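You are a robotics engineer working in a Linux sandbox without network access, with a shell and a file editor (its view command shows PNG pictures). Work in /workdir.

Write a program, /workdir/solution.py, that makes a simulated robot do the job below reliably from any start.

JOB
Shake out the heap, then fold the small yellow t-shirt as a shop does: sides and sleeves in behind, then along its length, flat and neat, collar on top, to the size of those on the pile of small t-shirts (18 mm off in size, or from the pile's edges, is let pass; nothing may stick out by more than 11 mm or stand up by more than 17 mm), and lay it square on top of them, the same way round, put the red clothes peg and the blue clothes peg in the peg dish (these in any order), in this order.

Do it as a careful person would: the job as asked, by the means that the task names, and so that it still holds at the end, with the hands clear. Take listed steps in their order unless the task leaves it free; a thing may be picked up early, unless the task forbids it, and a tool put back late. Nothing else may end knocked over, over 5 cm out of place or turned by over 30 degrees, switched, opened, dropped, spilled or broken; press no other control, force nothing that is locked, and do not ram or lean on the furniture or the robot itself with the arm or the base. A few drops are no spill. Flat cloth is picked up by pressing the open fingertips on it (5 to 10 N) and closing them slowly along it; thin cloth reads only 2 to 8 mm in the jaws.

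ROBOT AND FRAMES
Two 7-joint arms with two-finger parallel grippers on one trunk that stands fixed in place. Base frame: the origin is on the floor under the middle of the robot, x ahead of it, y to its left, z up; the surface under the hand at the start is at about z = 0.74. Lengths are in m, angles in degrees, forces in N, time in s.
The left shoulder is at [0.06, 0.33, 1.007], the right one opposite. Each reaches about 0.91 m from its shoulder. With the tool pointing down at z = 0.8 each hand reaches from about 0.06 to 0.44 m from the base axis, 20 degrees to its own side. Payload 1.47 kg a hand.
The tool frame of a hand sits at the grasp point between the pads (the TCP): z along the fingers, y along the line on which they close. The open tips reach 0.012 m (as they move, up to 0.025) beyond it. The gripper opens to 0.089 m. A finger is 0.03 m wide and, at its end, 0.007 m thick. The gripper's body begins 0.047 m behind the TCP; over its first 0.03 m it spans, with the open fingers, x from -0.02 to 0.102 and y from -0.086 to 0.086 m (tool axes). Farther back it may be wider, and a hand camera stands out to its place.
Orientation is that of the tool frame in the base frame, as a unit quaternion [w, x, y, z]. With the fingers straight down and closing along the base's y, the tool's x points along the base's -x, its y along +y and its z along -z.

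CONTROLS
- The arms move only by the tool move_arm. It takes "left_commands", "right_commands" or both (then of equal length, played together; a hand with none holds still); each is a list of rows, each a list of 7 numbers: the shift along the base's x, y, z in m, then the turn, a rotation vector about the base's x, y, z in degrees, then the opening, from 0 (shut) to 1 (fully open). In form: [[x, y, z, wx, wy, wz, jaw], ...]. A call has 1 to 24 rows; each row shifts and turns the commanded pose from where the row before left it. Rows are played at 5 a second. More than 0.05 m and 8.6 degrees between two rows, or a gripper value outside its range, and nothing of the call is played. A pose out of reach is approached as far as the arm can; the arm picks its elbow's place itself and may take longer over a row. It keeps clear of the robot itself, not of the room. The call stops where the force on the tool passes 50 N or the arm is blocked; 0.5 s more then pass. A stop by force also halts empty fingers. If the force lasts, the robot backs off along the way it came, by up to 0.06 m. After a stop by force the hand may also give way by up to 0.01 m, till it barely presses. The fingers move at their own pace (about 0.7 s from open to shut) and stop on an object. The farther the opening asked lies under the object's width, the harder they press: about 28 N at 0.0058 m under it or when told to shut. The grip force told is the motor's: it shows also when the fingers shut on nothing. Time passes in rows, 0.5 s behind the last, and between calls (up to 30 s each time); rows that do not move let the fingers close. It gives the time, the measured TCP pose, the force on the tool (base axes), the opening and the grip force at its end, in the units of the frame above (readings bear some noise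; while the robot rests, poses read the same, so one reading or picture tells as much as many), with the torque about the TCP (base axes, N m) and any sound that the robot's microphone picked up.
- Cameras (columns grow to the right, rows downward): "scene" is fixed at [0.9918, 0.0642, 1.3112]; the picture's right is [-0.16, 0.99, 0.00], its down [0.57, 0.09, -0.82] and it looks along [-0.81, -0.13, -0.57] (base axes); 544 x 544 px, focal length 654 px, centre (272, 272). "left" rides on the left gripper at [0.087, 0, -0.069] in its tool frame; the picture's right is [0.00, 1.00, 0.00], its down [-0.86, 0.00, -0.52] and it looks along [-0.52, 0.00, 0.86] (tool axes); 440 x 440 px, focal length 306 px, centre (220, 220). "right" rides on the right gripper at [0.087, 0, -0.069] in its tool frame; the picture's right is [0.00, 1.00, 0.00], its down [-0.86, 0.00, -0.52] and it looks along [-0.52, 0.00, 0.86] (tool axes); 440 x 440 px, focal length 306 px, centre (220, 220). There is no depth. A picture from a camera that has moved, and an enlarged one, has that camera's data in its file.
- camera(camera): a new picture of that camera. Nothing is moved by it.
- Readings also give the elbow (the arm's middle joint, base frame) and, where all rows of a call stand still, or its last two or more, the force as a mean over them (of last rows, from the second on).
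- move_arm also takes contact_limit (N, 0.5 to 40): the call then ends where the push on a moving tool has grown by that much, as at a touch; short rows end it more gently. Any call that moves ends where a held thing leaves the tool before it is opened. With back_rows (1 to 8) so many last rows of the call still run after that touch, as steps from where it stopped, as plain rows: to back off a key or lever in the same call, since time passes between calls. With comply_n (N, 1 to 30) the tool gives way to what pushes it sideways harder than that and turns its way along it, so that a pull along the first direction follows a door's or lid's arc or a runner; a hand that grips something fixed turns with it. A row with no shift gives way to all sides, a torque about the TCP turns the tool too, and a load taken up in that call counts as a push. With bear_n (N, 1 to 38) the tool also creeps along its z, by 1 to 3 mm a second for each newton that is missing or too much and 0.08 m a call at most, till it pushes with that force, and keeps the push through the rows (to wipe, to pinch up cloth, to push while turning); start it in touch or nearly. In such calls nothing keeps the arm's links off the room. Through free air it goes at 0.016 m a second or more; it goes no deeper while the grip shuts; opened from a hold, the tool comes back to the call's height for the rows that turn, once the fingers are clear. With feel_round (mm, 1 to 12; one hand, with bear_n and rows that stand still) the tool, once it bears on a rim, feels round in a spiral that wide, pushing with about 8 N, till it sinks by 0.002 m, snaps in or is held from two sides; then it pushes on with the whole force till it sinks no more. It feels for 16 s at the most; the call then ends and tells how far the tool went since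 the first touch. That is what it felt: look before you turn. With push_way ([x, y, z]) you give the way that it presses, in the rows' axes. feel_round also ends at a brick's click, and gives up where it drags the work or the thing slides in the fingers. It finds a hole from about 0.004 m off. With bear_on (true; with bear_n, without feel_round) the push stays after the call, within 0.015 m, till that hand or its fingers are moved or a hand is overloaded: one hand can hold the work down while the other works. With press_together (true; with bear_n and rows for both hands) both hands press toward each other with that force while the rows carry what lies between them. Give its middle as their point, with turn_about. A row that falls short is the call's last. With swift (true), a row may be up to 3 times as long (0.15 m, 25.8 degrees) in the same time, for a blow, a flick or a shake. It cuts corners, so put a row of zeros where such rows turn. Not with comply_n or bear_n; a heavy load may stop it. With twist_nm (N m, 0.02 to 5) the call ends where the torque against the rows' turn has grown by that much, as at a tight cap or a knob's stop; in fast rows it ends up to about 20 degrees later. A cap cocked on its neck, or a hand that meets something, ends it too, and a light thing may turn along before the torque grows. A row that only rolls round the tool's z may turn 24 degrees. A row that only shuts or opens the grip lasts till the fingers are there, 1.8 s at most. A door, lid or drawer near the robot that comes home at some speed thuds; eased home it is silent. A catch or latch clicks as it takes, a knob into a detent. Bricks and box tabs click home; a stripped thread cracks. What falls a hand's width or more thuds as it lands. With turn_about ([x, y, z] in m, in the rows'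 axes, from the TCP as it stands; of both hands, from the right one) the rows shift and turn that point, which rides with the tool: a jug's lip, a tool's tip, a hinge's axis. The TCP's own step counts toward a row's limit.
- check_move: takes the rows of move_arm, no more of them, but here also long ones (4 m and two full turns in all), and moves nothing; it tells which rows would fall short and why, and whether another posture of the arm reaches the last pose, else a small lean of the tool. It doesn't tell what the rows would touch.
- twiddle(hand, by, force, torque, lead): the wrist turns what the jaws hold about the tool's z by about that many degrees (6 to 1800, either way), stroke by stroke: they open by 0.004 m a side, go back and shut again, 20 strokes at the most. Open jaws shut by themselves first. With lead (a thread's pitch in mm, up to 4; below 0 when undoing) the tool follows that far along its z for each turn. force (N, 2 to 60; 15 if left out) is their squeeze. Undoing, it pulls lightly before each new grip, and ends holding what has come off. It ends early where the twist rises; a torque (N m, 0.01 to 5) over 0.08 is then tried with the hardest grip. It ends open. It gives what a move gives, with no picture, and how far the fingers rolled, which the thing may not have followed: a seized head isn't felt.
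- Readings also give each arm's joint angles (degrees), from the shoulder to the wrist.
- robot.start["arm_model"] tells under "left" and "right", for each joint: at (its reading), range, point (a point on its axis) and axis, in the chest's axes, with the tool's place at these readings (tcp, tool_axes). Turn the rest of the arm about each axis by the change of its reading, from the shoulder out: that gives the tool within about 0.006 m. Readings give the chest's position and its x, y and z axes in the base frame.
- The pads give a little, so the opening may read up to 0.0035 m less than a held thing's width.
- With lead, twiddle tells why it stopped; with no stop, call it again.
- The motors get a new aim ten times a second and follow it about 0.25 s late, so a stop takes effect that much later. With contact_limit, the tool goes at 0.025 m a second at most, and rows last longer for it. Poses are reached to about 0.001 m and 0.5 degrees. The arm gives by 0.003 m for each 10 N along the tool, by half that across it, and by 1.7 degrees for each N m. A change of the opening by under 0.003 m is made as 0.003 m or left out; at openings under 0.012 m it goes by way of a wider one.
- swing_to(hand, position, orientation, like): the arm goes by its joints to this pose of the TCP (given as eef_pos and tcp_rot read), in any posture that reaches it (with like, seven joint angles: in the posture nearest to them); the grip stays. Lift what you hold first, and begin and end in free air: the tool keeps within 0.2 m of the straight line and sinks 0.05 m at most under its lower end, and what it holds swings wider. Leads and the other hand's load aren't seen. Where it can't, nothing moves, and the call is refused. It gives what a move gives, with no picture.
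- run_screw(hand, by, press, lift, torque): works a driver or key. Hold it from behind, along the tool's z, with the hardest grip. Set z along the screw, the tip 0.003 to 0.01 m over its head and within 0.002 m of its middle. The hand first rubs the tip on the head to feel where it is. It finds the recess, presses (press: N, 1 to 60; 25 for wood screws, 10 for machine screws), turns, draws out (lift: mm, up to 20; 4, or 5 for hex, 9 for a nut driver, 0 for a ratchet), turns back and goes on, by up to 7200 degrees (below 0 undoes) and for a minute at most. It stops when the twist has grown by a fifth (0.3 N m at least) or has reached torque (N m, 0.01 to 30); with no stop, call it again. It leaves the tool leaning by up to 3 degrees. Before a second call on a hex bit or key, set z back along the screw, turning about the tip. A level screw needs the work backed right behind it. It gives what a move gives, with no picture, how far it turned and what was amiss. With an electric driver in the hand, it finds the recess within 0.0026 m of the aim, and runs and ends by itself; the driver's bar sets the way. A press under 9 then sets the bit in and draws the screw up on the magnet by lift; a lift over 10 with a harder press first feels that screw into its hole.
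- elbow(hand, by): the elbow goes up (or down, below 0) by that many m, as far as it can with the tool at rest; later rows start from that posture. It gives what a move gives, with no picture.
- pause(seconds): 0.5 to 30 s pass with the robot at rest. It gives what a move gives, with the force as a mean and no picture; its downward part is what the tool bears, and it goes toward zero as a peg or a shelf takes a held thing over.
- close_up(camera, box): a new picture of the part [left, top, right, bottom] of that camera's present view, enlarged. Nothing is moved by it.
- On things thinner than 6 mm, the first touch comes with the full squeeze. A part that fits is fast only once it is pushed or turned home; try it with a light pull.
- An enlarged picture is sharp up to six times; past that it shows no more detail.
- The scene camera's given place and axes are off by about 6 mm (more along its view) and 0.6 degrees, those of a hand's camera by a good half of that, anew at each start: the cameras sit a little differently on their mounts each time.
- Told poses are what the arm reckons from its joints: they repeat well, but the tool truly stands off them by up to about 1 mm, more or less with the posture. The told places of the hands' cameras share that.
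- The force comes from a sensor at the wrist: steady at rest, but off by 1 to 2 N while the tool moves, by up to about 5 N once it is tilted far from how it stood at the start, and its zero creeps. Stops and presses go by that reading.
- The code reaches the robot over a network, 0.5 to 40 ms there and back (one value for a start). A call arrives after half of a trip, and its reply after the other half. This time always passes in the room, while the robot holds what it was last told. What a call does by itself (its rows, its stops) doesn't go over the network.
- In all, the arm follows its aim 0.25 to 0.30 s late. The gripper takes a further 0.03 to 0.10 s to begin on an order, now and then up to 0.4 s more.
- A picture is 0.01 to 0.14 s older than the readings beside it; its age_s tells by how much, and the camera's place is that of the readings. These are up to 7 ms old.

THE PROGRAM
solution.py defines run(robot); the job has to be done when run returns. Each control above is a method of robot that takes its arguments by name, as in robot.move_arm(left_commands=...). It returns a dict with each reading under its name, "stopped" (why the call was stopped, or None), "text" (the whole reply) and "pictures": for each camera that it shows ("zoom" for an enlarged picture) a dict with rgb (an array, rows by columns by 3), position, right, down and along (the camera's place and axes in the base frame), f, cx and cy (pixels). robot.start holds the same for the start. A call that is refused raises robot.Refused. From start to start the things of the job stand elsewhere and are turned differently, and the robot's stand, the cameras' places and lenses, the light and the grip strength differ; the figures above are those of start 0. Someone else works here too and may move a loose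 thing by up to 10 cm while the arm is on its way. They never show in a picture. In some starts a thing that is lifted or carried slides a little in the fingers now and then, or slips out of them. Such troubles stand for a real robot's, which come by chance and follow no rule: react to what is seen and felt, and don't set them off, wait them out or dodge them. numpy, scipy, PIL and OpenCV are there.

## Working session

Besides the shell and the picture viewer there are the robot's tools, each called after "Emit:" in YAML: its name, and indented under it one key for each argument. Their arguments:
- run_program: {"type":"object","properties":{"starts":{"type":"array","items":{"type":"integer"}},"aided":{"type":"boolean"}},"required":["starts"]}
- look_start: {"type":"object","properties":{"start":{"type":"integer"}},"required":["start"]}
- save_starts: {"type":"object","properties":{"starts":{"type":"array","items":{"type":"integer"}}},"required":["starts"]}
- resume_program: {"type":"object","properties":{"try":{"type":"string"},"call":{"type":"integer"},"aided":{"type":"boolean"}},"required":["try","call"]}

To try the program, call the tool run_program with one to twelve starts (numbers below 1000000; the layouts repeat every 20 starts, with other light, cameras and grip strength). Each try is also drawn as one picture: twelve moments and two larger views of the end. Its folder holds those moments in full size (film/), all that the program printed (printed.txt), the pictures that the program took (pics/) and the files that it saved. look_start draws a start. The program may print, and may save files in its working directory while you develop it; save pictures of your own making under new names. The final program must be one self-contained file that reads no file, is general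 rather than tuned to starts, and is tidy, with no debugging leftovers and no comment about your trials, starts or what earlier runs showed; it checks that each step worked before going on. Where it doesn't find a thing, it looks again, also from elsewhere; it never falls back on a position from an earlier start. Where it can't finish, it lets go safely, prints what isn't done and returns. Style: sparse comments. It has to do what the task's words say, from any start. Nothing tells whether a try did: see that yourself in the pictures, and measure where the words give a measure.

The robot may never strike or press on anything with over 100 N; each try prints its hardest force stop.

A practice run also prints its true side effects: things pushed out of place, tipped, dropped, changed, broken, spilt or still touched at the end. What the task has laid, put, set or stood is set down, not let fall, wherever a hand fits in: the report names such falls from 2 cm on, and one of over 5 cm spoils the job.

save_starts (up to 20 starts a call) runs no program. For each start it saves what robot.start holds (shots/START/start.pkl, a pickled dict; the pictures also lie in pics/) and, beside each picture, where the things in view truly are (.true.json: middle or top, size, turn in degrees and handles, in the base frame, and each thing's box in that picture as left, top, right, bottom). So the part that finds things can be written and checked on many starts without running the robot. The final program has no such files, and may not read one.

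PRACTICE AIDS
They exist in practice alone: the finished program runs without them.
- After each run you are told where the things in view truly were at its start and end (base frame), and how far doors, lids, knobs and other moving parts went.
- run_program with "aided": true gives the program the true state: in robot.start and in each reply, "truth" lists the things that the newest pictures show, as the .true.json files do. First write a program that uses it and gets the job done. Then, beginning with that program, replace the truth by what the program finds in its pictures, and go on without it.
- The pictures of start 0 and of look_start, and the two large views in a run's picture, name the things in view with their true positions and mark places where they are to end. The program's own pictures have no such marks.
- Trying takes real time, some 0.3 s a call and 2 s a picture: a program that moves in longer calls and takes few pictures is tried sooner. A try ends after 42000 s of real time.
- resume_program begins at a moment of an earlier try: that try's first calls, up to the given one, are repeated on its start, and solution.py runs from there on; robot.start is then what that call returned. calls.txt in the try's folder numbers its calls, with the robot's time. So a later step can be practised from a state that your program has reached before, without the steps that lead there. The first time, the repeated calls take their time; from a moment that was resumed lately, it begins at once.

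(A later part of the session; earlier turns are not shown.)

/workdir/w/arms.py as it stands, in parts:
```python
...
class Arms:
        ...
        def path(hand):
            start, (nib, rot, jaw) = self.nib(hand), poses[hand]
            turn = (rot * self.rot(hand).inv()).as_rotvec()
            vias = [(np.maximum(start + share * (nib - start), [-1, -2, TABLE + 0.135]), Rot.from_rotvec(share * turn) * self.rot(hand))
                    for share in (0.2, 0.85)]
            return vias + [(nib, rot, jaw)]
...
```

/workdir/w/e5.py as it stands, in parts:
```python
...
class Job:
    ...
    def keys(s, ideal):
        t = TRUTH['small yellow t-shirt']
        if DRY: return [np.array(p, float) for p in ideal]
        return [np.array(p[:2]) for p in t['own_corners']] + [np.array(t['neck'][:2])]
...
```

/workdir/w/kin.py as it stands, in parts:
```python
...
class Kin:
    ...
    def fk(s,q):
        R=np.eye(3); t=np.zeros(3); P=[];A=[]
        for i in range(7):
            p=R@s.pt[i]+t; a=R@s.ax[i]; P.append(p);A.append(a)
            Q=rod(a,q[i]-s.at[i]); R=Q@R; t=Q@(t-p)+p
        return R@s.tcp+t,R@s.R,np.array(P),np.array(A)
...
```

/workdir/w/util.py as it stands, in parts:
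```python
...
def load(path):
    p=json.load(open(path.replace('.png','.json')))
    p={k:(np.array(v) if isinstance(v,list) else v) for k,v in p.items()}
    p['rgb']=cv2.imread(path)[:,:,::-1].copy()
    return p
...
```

View /workdir/runs/021_start309/film.png

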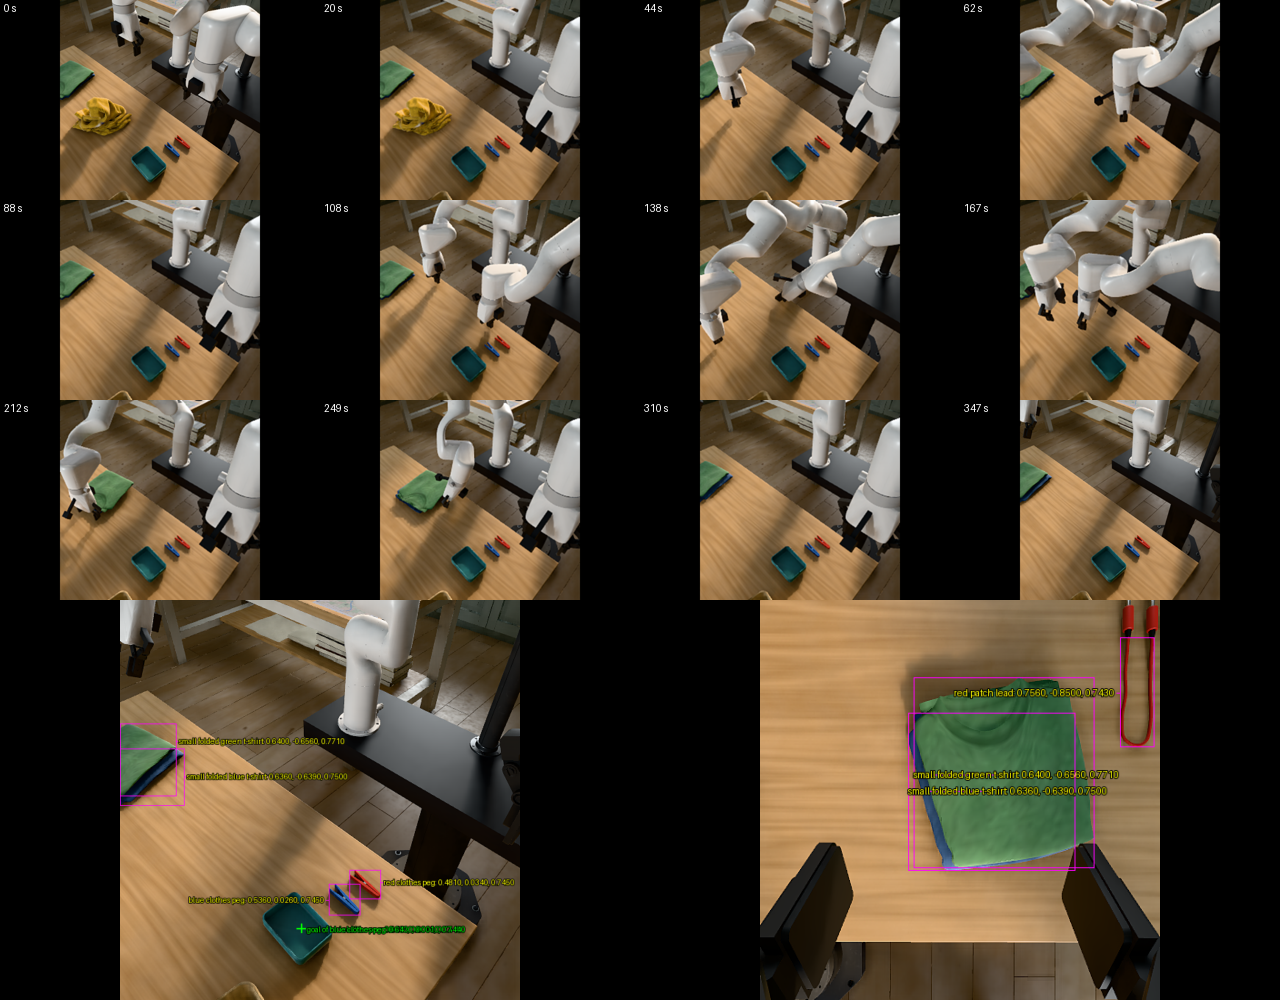

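```bash
cd /workdir; for n in 309 300; do echo == $n; grep -E "slide|lay_on_pile|fold_length|^packet|^berth|^RESULT" runs/021_start$n/log.txt | sed 's/np.float64//g; s/array//g; s/do_shirt.//; s/stack\.//; s/turn_round.//; s/fake_release.//; s/  */ /g' | cut -c1-230 | head -48; done; grep -B3 -A1 leant runs/021_start309/log.txt | cut -c1-250
```

```text
== 309
#81 [146.7s/1366] fold_length.pinch_end.pinch.travel l:[ 0.454 -0.15 0.836] F[-0.4 0.1 0.2] w0.0403 J[ 34 39 21 87 -16 57 147] r:[ 0.447 -0.29 0.836] F[ 0.3 0.5 -0.2] w0.04 J[ 13 -3 -7 144 -1 39 100]
#82 [148.1s/1371] fold_length.pinch_end.pinch l:[ 0.454 -0.151 0.766] F[-0.1 0. 0.7] w0.0403 J[ 35 46 20 88 -19 50 149] r:[ 0.447 -0.29 0.766] F[0.6 0.6 0. ] w0.04 J[ 13 9 -7 146 2 26 97]
#83 [150.6s/1381] fold_length.pinch_end.pinch l:[ 0.454 -0.15 0.779] F[-0.5 0. 0.1] w0.0 J[ 35 44 20 88 -18 51 148] r:[ 0.447 -0.291 0.779] F[ 0.2 0.3 -0.4] w0.0 J[ 13 6 -7 146 2 28 98]
#84 [155.7s/1401] fold_length.lay_over.carry l:[ 0.714 -0.157 0.784] F[-0.4 0. 0.3] w0.0 J[ 28 66 13 60 -24 19 136] r:[ 0.718 -0.305 0.788] F[ 0.3 0.5 -0.2] w0.0 J[ 7 49 -8 74 7 57 92]
#85 [157.2s/1406] fold_length.lay_over.release l:[ 0.744 -0.159 0.852] F[-0.4 -0.6 -1.6] w0.0269 J[ 28 68 16 46 -20 33 130] r:[ 0.748 -0.307 0.858] F[ 0. 0.4 -1.8] w0.0269 J[ 6 53 -8 56 7 72 92]
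#86 [159.9s/1414] fold_length.home.park.travel l:[0.561 0.189 1.047] F[0.1 0.1 0.3] w0.0888 J[-32 13 54 94 -10 79 23] r:[ 0.473 -0.279 1.262] F[ 0.8 0.4 -0.1] w0.0888 J[ 22 -30 -8 109 -12 70 15]
#87 look right fold_length.home.look
packet [ 0.623 -0.23 ] -3.4851 0.2312 0.2047
berth [ 0.523 -0.43 ] [ 0.568 -0.19 ] 15
#92 [166.8s/1441] slide.slide.travel l:[ 0.591 -0.168 0.834] F[-0.1 -0.2 0.2] w0.0888 J[ 31 57 23 58 -22 60 169] r:[ 0.653 -0.292 0.836] F[ 0. 0.5 -0.4] w0.0888 J[ 36 39 -40 94 29 58 49]
#93 [168.9s/1448] slide.slide l:[ 0.591 -0.168 0.766] F[-0.2 0.1 0.3] w0.0888 J[ 31 62 23 60 -25 52 170] r:[ 0.652 -0.287 0.765] F[0.6 0.7 0. ] w0.0888 J[ 34 45 -36 96 33 50 48]
#94 [172.5s/1462] slide.slide l:[ 0.618 -0.17 0.76 ] F[-1.8 -0.8 3.9] w0.0896 J[ 27 69 31 53 -35 54 91] r:[ 0.516 -0.25 0.752] F[ 3.3 -0.4 4.8] w0.0896 J[ 64 35 -53 128 46 38 122]
#95 [173.6s/1466] slide.slide l:[ 0.618 -0.169 0.824] F[-0.3 -0.2 0.4] w0.0888 J[ 26 63 32 54 -33 58 90] r:[ 0.514 -0.249 0.814] F[ 0.2 0.3 -0.5] w0.0888 J[ 72 27 -64 128 35 45 130]
packet [ 0.568 -0.21 ] -83.9617 0.2321 0.2068
#100 [180.8s/1490] slide.slide.travel l:[ 0.539 -0.152 0.837] F[0.3 0.5 2. ] w0.0888 J[ 30 54 26 63 -22 68 172] r:[ 0.598 -0.267 0.836] F[0.5 2.1 0.9] w0.0888 J[ 145 -32 -133 108 -29 52 89]
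#101 [182.2s/1494] slide.slide l:[ 0.538 -0.151 0.763] F[0.2 0.2 0.7] w0.0888 J[ 30 59 26 65 -26 61 174] r:[ 0.597 -0.272 0.764] F[ 0.2 0.3 -0.2] w0.0888 J[ 148 -39 -138 110 -36 45 94]
#102 [185.9s/1504] slide.slide l:[ 0.617 -0.149 0.759] F[-4. 0.7 7.3] w0.0893 J[ 25 69 34 53 -36 58 90] r:[ 0.515 -0.23 0.752] F[ 1.6 -0.3 3.8] w0.0896 J[ 160 -26 -148 129 -27 32 176]
#103 [187.2s/1509] slide.slide l:[ 0.618 -0.149 0.82 ] F[-0.3 0.3 -0.1] w0.0888 J[ 24 63 35 53 -35 63 89] r:[ 0.514 -0.228 0.814] F[ 0.3 0.4 -0.3] w0.0888 J[ 155 -16 -142 129 -16 40 169]
packet [ 0.568 -0.19 ] -164.449 0.2314 0.2065
packet [ 0.568 -0.19 ] -164.449 0.2314 0.2065
#126 [221.8s/1647] lay_on_pile.pinch_end.pinch.travel l:[ 0.655 -0.089 0.839] F[-0.3 -0.4 0.2] w0.0403 J[ 22 58 26 57 -25 61 151] r:[ 0.696 -0.226 0.836] F[ 0.2 0.2 -0.2] w0.0397 J[ 161 -50 -137 78 -36 66 102]
#127 [223.2s/1651] lay_on_pile.pinch_end.pinch l:[ 0.655 -0.091 0.769] F[-0.2 -0.2 0.6] w0.0403 J[ 22 63 23 60 -25 53 152] r:[ 0.695 -0.228 0.765] F[ 0.2 0.3 -0.2] w0.0397 J[ 161 -56 -139 79 -40 59 104]
#128 [226.5s/1667] lay_on_pile.pinch_end.pinch l:[ 0.64 -0.095 0.783] F[-0.2 0. 0.4] w0.0 J[ 21 59 26 64 -27 53 155] r:[ 0.68 -0.231 0.778] F[ 0. 0.5 -0.2] w0.0 J[ 158 -53 -137 84 -39 58 105]
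#129 [228.8s/1677] lay_on_pile.both.carry l:[ 0.596 -0.104 1.045] F[-0.1 0.2 0.6] w0.0 J[ 20 36 32 62 -21 71 154] r:[ 0.637 -0.244 1.045] F[-0.1 0.7 0. ] w0.0 J[ 151 -31 -125 74 -25 87 98]
#130 [230.9s/1686] lay_on_pile.both.carry l:[ 0.624 -0.313 1.034] F[-0.5 -0.3 0.8] w0.0 J[ 36 53 22 58 -36 16 164] r:[ 0.664 -0.464 1.044] F[-0.1 0.6 -0.3] w0.0 J[ 141 -39 -132 60 -28 92 80]
#131 [233.8s/1696] lay_on_pile.both.carry l:[ 0.405 -0.365 0.818] F[-0.6 0.4 -0.2] w0.0 J[ 50 62 25 58 -30 44 172] r:[ 0.437 -0.509 0.821] F[-0.2 0.7 -0.1] w0.0 J[ 100 -7 -126 139 -9 37 60]
#132 [236.1s/1704] lay_on_pile.release l:[ 0.376 -0.371 0.889] F[-0.3 0. 0.2] w0.0269 J[ 51 55 28 59 -30 50 174] r:[ 0.407 -0.516 0.892] F[ 0.2 0.4 -0.3] w0.0269 J[ 100 14 -129 139 14 50 40]
packet [ 0.523 -0.422] 11.3356 0.228 0.2005
RESULT [-0.002 -0.002 -0.002 -0. ] [0. 0.001] (([0.002, 0. ]), (0.03136743833050559)) ((0.22802648060028913), (0.2004592813648848))
packet [ 0.523 -0.422] 11.3382 0.228 0.2009
packet [ 0.595 -0.613] 5.3744 0.2266 0.2017
packet [ 0.602 -0.652] 5.2774 0.2266 0.2013
packet [ 0.62 -0.651] 7.9932 0.2273 0.2013
packet [ 0.628 -0.649] 10.5264 0.2272 0.2024
packet [ 0.626 -0.661] 8.5182 0.2273 0.2021
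packet [ 0.636 -0.659] 11.357 0.2269 0.202
packet [ 0.645 -0.655] 12.1195 0.2274 0.2024
== 300
#149 [255.4s/1799] fold_length.pinch_end.pinch.travel l:[ 0.392 -0.163 0.836] F[-0.3 0.2 0.1] w0.0396 J[ 40 33 20 95 -13 54 160] r:[ 0.406 -0.303 0.836] F[ 0.5 -0.1 -0.2] w0.04 J[ 20 -11 -16 152 -4 38 92]
#150 [256.8s/1804] fold_length.pinch_end.pinch l:[ 0.392 -0.162 0.765] F[-0.6 0.1 -0.3] w0.0396 J[ 41 40 17 97 -15 45 161] r:[ 0.407 -0.3 0.766] F[ 0.3 -0.2 -0.1] w0.04 J[ 21 3 -15 154 2 24 88]
#151 [259.3s/1812] fold_length.pinch_end.pinch l:[ 0.393 -0.161 0.779] F[-0.6 0.3 -0.4] w0.0 J[ 41 38 17 97 -15 46 161] r:[ 0.407 -0.301 0.78 ] F[ 0.4 -0.1 0.3] w0.0 J[ 20 0 -16 154 0 26 89]
#152 [263.6s/1829] fold_length.lay_over.carry l:[ 0.704 -0.124 0.787] F[ 0. -0.2 -1.5] w0.0 J[ 28 64 12 58 -16 36 139] r:[ 0.725 -0.268 0.788] F[ 0.1 -0.2 -0.3] w0.0 J[ 13 52 -12 71 11 59 84]
#153 [265.9s/1838] fold_length.lay_over.release l:[ 0.735 -0.121 0.858] F[-0.1 -0.3 -0.9] w0.0266 J[ 29 68 13 38 -14 51 134] r:[ 0.757 -0.266 0.859] F[ 0.6 -0.1 0.2] w0.0266 J[ 11 57 -12 49 10 75 85]
#154 [269.2s/1848] fold_length.home.park.travel l:[0.56 0.199 1.044] F[-0.2 0. -0.1] w0.0888 J[-21 9 40 95 -6 78 19] r:[ 0.422 -0.27 1.26 ] F[ 0.4 -0.5 -0.2] w0.0884 J[ 32 -40 -10 114 -19 74 23]
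#155 look right fold_length.home.look
packet [ 0.616 -0.21 ] 5.9439 0.2313 0.2063
berth [ 0.414 -0.49 ] [ 0.555 -0.16 ] 10
#161 [278.0s/1878] slide.slide.travel l:[ 0.582 -0.15 0.835] F[-0.9 -0.1 -0.6] w0.0888 J[ 32 54 18 61 -16 61 170] r:[ 0.647 -0.269 0.834] F[0.4 0.1 0. ] w0.0884 J[-10 33 19 96 -13 53 74]
#162 [280.1s/1886] slide.slide l:[ 0.581 -0.153 0.765] F[-0.3 0.3 -0.3] w0.0888 J[ 33 63 18 56 -19 60 171] r:[ 0.649 -0.268 0.766] F[ 0.8 -0.2 -0.1] w0.0884 J[ -8 40 17 97 -15 45 75]
#163 [285.1s/1904] slide.slide l:[ 0.608 -0.149 0.757] F[-2.8 0.1 4.8] w0.0892 J[ 28 68 29 51 -30 60 85] r:[ 0.501 -0.22 0.752] F[ 3.2 -0.7 4.9] w0.0895 J[ 15 20 -1 132 0 27 163]
#164 [286.8s/1909] slide.slide l:[ 0.61 -0.147 0.819] F[-0.7 0.2 -0.5] w0.0888 J[ 28 63 29 51 -28 66 83] r:[ 0.499 -0.219 0.812] F[ 0.7 0.1 -0.1] w0.0884 J[ 16 11 -2 132 0 37 162]
packet [ 0.555 -0.185] -81.7953 0.2302 0.2055
#168 [294.0s/1932] slide.slide.travel l:[ 0.546 -0.12 0.834] F[-0.6 0. 0.1] w0.0888 J[ 27 49 25 71 -20 64 151] r:[ 0.565 -0.249 0.836] F[ 0.6 0.1 -0.1] w0.0884 J[ 18 18 -9 117 4 45 88]
#169 [296.1s/1938] slide.slide l:[ 0.546 -0.12 0.766] F[-0.5 -0.1 -0.2] w0.0888 J[ 26 55 25 73 -24 58 153] r:[ 0.563 -0.252 0.765] F[ 0.7 0. -0.2] w0.0884 J[ 18 26 -10 120 7 35 86]
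#170 [299.1s/1950] slide.slide l:[ 0.595 -0.12 0.752] F[-1.6 0.2 5.3] w0.0895 J[ 26 67 29 53 -29 66 106] r:[ 0.519 -0.227 0.752] F[ 2.5 -2.1 7.2] w0.0892 J[ 31 23 -18 128 14 30 128]
#171 [300.9s/1957] slide.slide l:[ 0.595 -0.118 0.813] F[-0.3 0.3 -0.3] w0.0888 J[ 26 62 29 53 -27 71 104] r:[ 0.517 -0.227 0.814] F[ 0.4 -0.1 -0.2] w0.0884 J[ 34 14 -21 128 9 39 132]
packet [ 0.555 -0.173] -126.2172 0.2303 0.2065
#175 [306.8s/1976] slide.slide.travel l:[ 0.544 -0.107 0.832] F[-1.1 -0.3 -1.6] w0.0888 J[ 23 48 29 75 -24 64 152] r:[ 0.564 -0.238 0.833] F[ 0.7 -0.2 -0.5] w0.0884 J[ 34 20 -25 117 12 46 85]
#176 [308.9s/1982] slide.slide l:[ 0.547 -0.107 0.769] F[-0.3 0. -0.4] w0.0888 J[ 24 53 27 76 -25 57 153] r:[ 0.564 -0.238 0.767] F[ 0.4 0. -0.5] w0.0884 J[ 33 28 -23 119 18 37 80]
#177 [311.9s/1993] slide.slide l:[ 0.594 -0.108 0.752] F[-2.3 -0.1 5.4] w0.0892 J[ 23 64 31 59 -31 64 106] r:[ 0.518 -0.213 0.752] F[ 2.8 -0.7 4.2] w0.0892 J[ 46 26 -31 127 25 32 122]
#178 [313.1s/1997] slide.slide l:[ 0.595 -0.106 0.814] F[-0.4 -0.1 0. ] w0.0888 J[ 23 59 31 59 -29 69 105] r:[ 0.516 -0.213 0.814] F[ 0.5 0. -0.3] w0.0884 J[ 51 17 -37 127 16 40 128]
packet [ 0.555 -0.16 ] -169.5196 0.2309 0.2066
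packet [ 0.555 -0.16 ] -169.5196 0.2309 0.2066
#200 [345.0s/2125] lay_on_pile.pinch_end.pinch.travel l:[ 0.652 -0.069 0.837] F[-0.4 0.1 -0.6] w0.04 J[ 20 56 26 60 -24 63 145] r:[ 0.678 -0.208 0.835] F[ 0.7 0.1 -0.5] w0.04 J[ -5 41 22 84 -17 59 100]
#201 [347.2s/2133] lay_on_pile.pinch_end.pinch l:[ 0.651 -0.069 0.769] F[-0.1 -0.3 -0.4] w0.04 J[ 21 61 24 61 -25 56 145] r:[ 0.678 -0.208 0.767] F[ 0.4 0.1 -0.2] w0.04 J[ -4 47 20 85 -18 51 101]
#202 [349.7s/2147] lay_on_pile.pinch_end.pinch l:[ 0.635 -0.071 0.782] F[-0.4 0.2 -0.6] w0.0 J[ 20 57 24 66 -24 55 147] r:[ 0.661 -0.211 0.78 ] F[ 0.6 -0.2 -0.5] w0.0 J[ -5 42 20 91 -18 50 101]
#203 [351.9s/2158] lay_on_pile.both.carry l:[ 0.591 -0.079 1.043] F[-0.1 -0.3 -1.4] w0.0 J[ 19 34 29 66 -17 73 146] r:[ 0.62 -0.22 1.043] F[ 1.1 -0.4 -1.1] w0.0 J[-7 20 23 80 -8 82 95]
#204 [355.0s/2174] lay_on_pile.both.carry l:[ 0.503 -0.376 1.037] F[ 0.1 -0.1 -1.8] w0.0 J[ 42 50 28 58 -35 29 160] r:[ 0.548 -0.526 1.045] F[ 0.7 0.1 -0.4] w0.0 J[-30 9 8 93 -1 78 54]
#205 [357.9s/2187] lay_on_pile.both.carry l:[ 0.287 -0.44 0.818] F[-0.4 -0.2 -1.1] w0.0 J[ 60 64 24 59 -34 33 174] r:[ 0.325 -0.586 0.821] F[ 0.6 0. -0.2] w0.0 J[-39 -4 -4 149 -1 35 32]
#206 [360.5s/2198] lay_on_pile.release l:[ 0.258 -0.448 0.887] F[-0.5 -0.5 -1.5] w0.0266 J[ 66 56 18 59 -24 38 172] r:[ 0.296 -0.594 0.892] F[ 0.4 -0.1 -0.6] w0.0266 J[-41 -16 -7 147 -3 49 29]
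packet [ 0.406 -0.493] 14.9996 0.2229 0.1989
RESULT [-0.002 -0.001 -0.002 -0. ] [0. 0.001] (([ 0.002, -0. ]), (0.07188758029235487)) ((0.22289625857908293), (0.19885159189092505))
packet [ 0.406 -0.493] 15.5534 0.2232 0.1987
packet [ 0.525 -0.511] 0.3034 0.2226 0.1983
packet [ 0.528 -0.538] -0.3047 0.2239 0.1958
packet [ 0.546 -0.532] 3.9799 0.2233 0.1976
packet [ 0.524 -0.533] 0.3734 0.2236 0.1978
packet [ 0.533 -0.534] 2.7141 0.2233 0.1976
#190 [326.7s/2024] let_go.travel l:[0.56  0.19  1.045] F[-0.2 -0.2  0.2] w0.0883 J[-38  15  62  94 -13  79  25] r:[ 0.472 -0.28   1.262] F[ 0.7  0.7 -0.3] w0.0883 J[ -4 -31   8 110   2  68   4]
#191 [328.9s/2033] do_pegs.park.travel l:[0.607 0.278 1.203] F[-0.4  0.3  0.5] w0.0883 J[ -4  39  40  22 -29 122  12]
     > left hand out of reach, approached as far as the arm can: row 3 (row 3: the arm is stretched; short by 0.012 m and 0.0 degrees)
     > the left forearm leant on something, up to 12 N
#192 [329.9s/2038] do_pegs.park.travel l:[0.607 0.279 1.204] F[-0.3 -0.2  0.1] w0.0883 J[ -4  39  39  22 -28 122  12]
```

```bash
cd /workdir; python3 - <<'E'
import json
for i in range(20):
    j=json.load(open(f'shots/{i}/pics/000_scene.json')); 
    import pickle; s=pickle.load(open(f'shots/{i}/start.pkl','rb'))
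    print(i,[round(x,2) for x in s['pictures']['scene']['position']], s['left_eef_pos'], s['left_elbow'])
E
grep -h "leant" -B2 runs/*/log.txt | grep -E '^#|leant' | sed 's/F\[[^]]*\]//g' | cut -c1-220 | head -20; ls runs/021_start309/film | head -20; grep -c . runs/021_start309/calls.txt; sed -n '189,194p' runs/021_start309/calls.txt | cut -c1-400
```

```text
0 [np.float64(0.99), np.float64(0.06), np.float64(1.31)] [0.429, 0.173, 1.0324] [0.0451, 0.359, 1.3031]
1 [np.float64(1.0), np.float64(-0.11), np.float64(1.4)] [0.3798, 0.0953, 1.1125] [0.0409, 0.348, 1.3041]
2 [np.float64(1.09), np.float64(0.1), np.float64(1.69)] [0.3903, 0.0294, 1.0602] [0.071, 0.3131, 1.3041]
3 [np.float64(0.72), np.float64(0.3), np.float64(1.52)] [0.3882, 0.0512, 1.0647] [0.059, 0.323, 1.3049]
4 [np.float64(0.98), np.float64(0.09), np.float64(1.48)] [0.3723, 0.1215, 1.1167] [0.048, 0.3901, 1.2981]
5 [np.float64(1.02), np.float64(0.12), np.float64(1.44)] [0.3803, 0.0962, 1.1083] [0.04, 0.348, 1.303]
6 [np.float64(0.82), np.float64(-0.56), np.float64(1.46)] [0.4465, 0.1206, 1.0277] [0.0798, 0.3372, 1.3038]
7 [np.float64(1.12), np.float64(0.21), np.float64(1.67)] [0.39, 0.0393, 1.0518] [0.0661, 0.3181, 1.3041]
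8 [np.float64(0.92), np.float64(-0.25), np.float64(1.39)] [0.4331, 0.1628, 1.0413] [0.0519, 0.3532, 1.3042]
9 [np.float64(0.99), np.float64(-0.12), np.float64(1.47)] [0.3867, 0.0605, 1.0526] [0.055, 0.3309, 1.3051]
10 [np.float64(1.0), np.float64(-0.02), np.float64(1.37)] [0.419, 0.1967, 1.0683] [0.029, 0.371, 1.3001]
11 [np.float64(0.93), np.float64(-0.19), np.float64(1.55)] [0.4515, 0.1039, 1.0497] [0.081, 0.316, 1.3041]
12 [np.float64(1.12), np.float64(-0.01), np.float64(1.32)] [0.3757, 0.11, 1.092] [0.0421, 0.3729, 1.301]
13 [np.float64(0.96), np.float64(-0.82), np.float64(1.47)] [0.5021, 0.0782, 1.051] [0.136, 0.2989, 1.2929]
14 [np.float64(1.15), np.float64(-0.26), np.float64(1.65)] [0.426, 0.181, 1.0563] [0.04, 0.3629, 1.3021]
15 [np.float64(0.86), np.float64(-0.44), np.float64(1.48)] [0.4587, 0.0615, 0.9872] [0.1097, 0.2971, 1.299]
16 [np.float64(0.99), np.float64(-0.44), np.float64(1.38)] [0.457, 0.0733, 1.0075] [0.1009, 0.3031, 1.301]
17 [np.float64(-0.0), np.float64(-0.44), np.float64(1.52)] [0.4375, 0.1506, 1.0123] [0.0609, 0.345, 1.304]
18 [np.float64(0.94), np.float64(-0.39), np.float64(1.35)] [0.3835, 0.0797, 1.0999] [0.0541, 0.3471, 1.3042]
19 [np.float64(0.88), np.float64(0.07), np.float64(1.44)] [0.3738, 0.1165, 1.1026] [0.0493, 0.388, 1.299]
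     > the left wrist leant on something, up to 18 N
#51 [94.7s/1824] side.home l:[0.471 0.056 1.115]  w0.0887 J[ 38 -26  -5 139   2  21  -5] r:[ 0.46  -0.347  1.22 ]  w0.0887 J[ 10 -36 -10 119  -1  65 -19] stopped in row 7 (left hand): the force on the tool passed its lim
     > the left forearm leant on something, up to 77 N
#53 [96.1s/1831] side.pinch l:[ 0.625 -0.167  0.961]  w0.0612 J[39 33  3 97  2  1 -3] r:[ 0.569 -0.195  1.004]  w0.0609 J[ 30   0 -18 115  11  52 -78] 
     > the left forearm leant on something, up to 29 N
#58 [104.2s/1867] side.home l:[0.465 0.05  1.116]  w0.0884 J[ 38 -27  -3 139   3  21  -6] r:[ 0.452 -0.302  1.226]  w0.0887 J[ 10 -37  -4 119  -1  65 -13] stopped in row 5 (left hand): the arm was blocked (forearm on som
     > the left forearm leant on something, up to 86 N
#60 [106.1s/1874] length.pinch r:[ 0.806 -0.475  0.837]  w0.04 J[ -7  62 -16  50  33  59 -60] 
     > the left forearm leant on something, up to 18 N
#61 [107.2s/1879] length.pinch r:[ 0.801 -0.478  0.768]  w0.04 J[ -8  66 -14  54  34  52 -63] 
     > the left forearm leant on something, up to 5 N
#62 [109.9s/1890] length.pinch r:[ 0.801 -0.478  0.778]  w0.0 J[ -8  64 -14  54  34  52 -63] 
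     > the left forearm leant on something, up to 6 N
#65 [116.8s/1967] length.home l:[0.459 0.047 1.11 ]  w0.0884 J[ 39 -27  -4 140   3  22  -7] r:[ 0.566 -0.223  0.896]  w0.0513 J[ 41  13 -31 116   9  50 -23] stopped in row 2 (left hand): the arm was blocked (forearm on s
     > the left forearm leant on something, up to 80 N
#67 [120.2s/1980] transfer.pinch r:[ 0.675 -0.324  0.833]  w0.0499 J[ 37  48 -51  87  40  64 116] 
     > the left forearm leant on something, up to 13 N
#68 [121.3s/2020] transfer.pinch r:[ 0.679 -0.325  0.771]  w0.0508 J[ 35  54 -46  87  44  58 114] 
     > the left forearm leant on something, up to 12 N
#69 [123.8s/2183] transfer.pinch r:[ 0.677 -0.324  0.796]  w0.0035 J[ 36  51 -48  88  42  60 115] 
00_0s.png
01_20s.png
02_44s.png
03_62s.png
04_88s.png
05_108s.png
06_138s.png
07_167s.png
08_212s.png
09_249s.png
10_310s.png
11_347s.png
208
189 323.9 s move_arm
190 326.7 s move_arm
191 328.9 s move_arm
192 329.9 s move_arm
193 331.2 s move_arm
194 332.8 s move_arm
```

```bash
cd /workdir; python3 - <<'E'
import cv2,numpy as np,glob
fs=['runs/021_start309/film/11_347s.png']+[sorted(glob.glob(f'runs/021_start{n}/film/*'))[k] for n,k in ((313,0),(313,11),(317,0),(317,11),(316,11))]
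ims=[cv2.resize(cv2.imread(f),(500,500)) for f in fs]
cv2.imwrite('w/a.png',np.vstack([np.hstack(ims[:3]),np.hstack(ims[3:])]))
E
```

```text
(no output)
```

View /workdir/w/a.png

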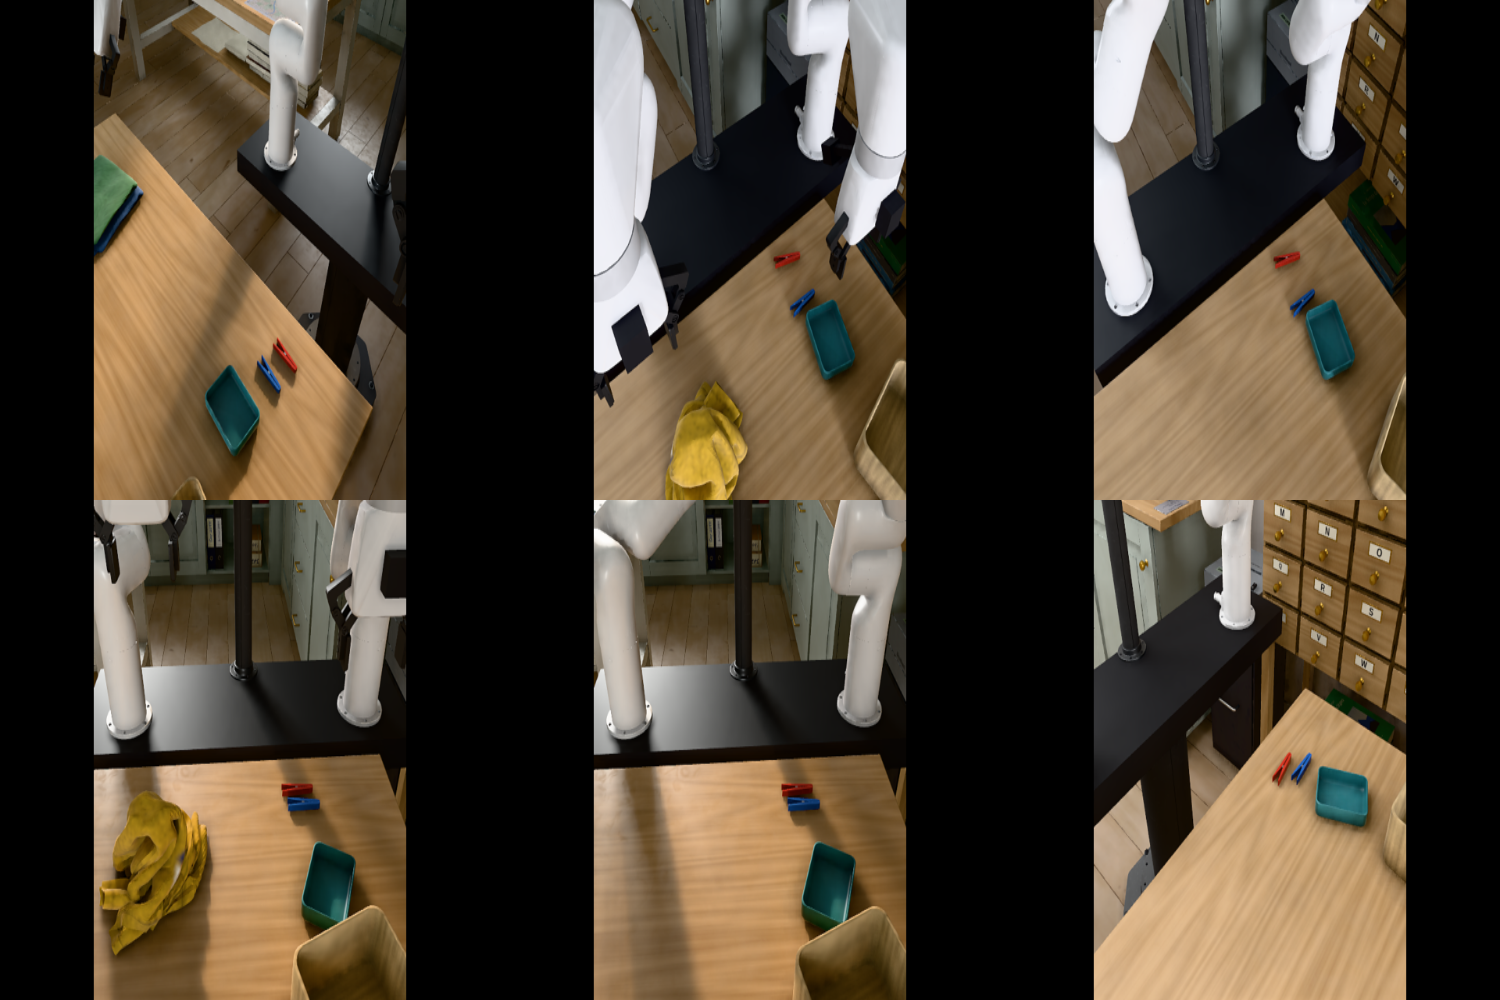

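```bash
cd /workdir; cat > /tmp/k.py <<'E'
import sys,pickle,re,glob,numpy as np; sys.path.insert(0,'/workdir/w')
from kin import Kin
np.set_printoptions(precision=3,suppress=True,linewidth=200)
s=pickle.load(open('/workdir/shots/9/start.pkl','rb')); k=Kin(s['arm_model']['left'])
for q in ([-38,15,62,94,-13,79,25],[-4,39,40,22,-29,122,12],[38,-27,-3,139,3,21,-6]):
    p,R,P,A=k.fk(np.radians(q)); print(q,p,'elbow',P[3],'wrist',P[5])
print([np.round(j['range']) for j in s['arm_model']['left']['joints']] if 'joints' in s['arm_model']['left'] else s['arm_model']['left'].keys())
for f in sorted(glob.glob('/workdir/runs/021_*/log.txt')):
    best=(0,); low=(9,)
    for l in open(f):
        m=re.search(r' l:\[.*?J\[([^\]]*)\]',l)
        if m and 'do_pegs' not in l:
            p,R,P,A=k.fk(np.radians([float(x) for x in m.group(1).split()])); best=max(best,(round(P[3][1],3),l.split(' l:')[0][-50:],m.group(1))); low=min(low,(round(P[3][2],3),l.split(' l:')[0][-40:]))
    print(f[-16:-8],best,low)
E
python3 /tmp/k.py
```

```text
[-38, 15, 62, 94, -13, 79, 25] [0.559 0.184 1.046] elbow [0.167 0.355 1.284] wrist [0.491 0.219 1.293]
[-4, 39, 40, 22, -29, 122, 12] [0.608 0.277 1.206] elbow [0.277 0.311 1.209] wrist [0.531 0.293 1.452]
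[38, -27, -3, 139, 3, 21, -6] [0.463 0.047 1.123] elbow [-0.006  0.385  1.292] wrist [0.276 0.184 1.235]
dict_keys(['at', 'range', 'point', 'axis', 'slides', 'tcp', 'tool_axes'])
start300 (np.float64(0.339), '314.8s/2001] do_shirt.stack.turn_round.park.travel', '-31  10  50  96  -8  77  21') (np.float64(1.069), 'old_length.lay_over.fake_release.release')
start302 (np.float64(0.326), '#132 [240.7s/1652] do_shirt.stack.park.travel', '-17  11  39  93  -7  78  23') (np.float64(1.081), '0] do_shirt.stack.turn_round.slide.slide')
start303 (np.float64(0.33), '192.5s/1475] do_shirt.stack.turn_round.park.travel', '-20  11  41  94  -7  78  22') (np.float64(1.069), 'old_length.lay_over.fake_release.release')
start305 (np.float64(0.341), '189.6s/1563] do_shirt.stack.turn_round.park.travel', '-31  12  53  95 -10  78  22') (np.float64(1.07), '3] do_shirt.stack.turn_round.slide.slide')
start306 (np.float64(0.336), '190.1s/1514] do_shirt.stack.turn_round.park.travel', '-25  12  47  94  -8  78  23') (np.float64(1.053), '6 [129.7s/1286] do_shirt.fold_side.pinch')
start307 (np.float64(0.318), '192.6s/1508] do_shirt.stack.turn_round.park.travel', '-6  9 25 94 -4 78 20') (np.float64(1.088), '3 [124.8s/1255] do_shirt.fold_side.pinch')
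start309 (np.float64(0.357), '#133 [239.3s/1714] do_shirt.stack.park.travel', '-39  15  62  94 -13  79  25') (np.float64(1.07), '2] do_shirt.stack.turn_round.slide.slide')
start312 (np.float64(0.34), '188.2s/1516] do_shirt.stack.turn_round.park.travel', '-29  12  50  94  -9  78  22') (np.float64(1.069), '4] do_shirt.stack.turn_round.slide.slide')
start313 (np.float64(0.335), '160.5s/1477] do_shirt.fold_length.home.park.travel', '-24  13  48  92 -10  79  25') (np.float64(1.07), 'old_length.lay_over.fake_release.release')
start314 (np.float64(0.353), '#136 [249.2s/1782] do_shirt.stack.park.travel', '-39  13  59  95 -11  79  22') (np.float64(1.072), '6] do_shirt.stack.turn_round.slide.slide')
start316 (np.float64(0.341), '187.0s/1530] do_shirt.stack.turn_round.park.travel', '-30  12  51  95  -9  78  22') (np.float64(0.996), '6] do_shirt.stack.lay_on_pile.both.carry')
start317 (np.float64(0.329), '174.9s/1452] do_shirt.stack.turn_round.park.travel', '-19   8  35  96  -4  77  17') (np.float64(1.069), 'old_length.lay_over.fake_release.release')
```

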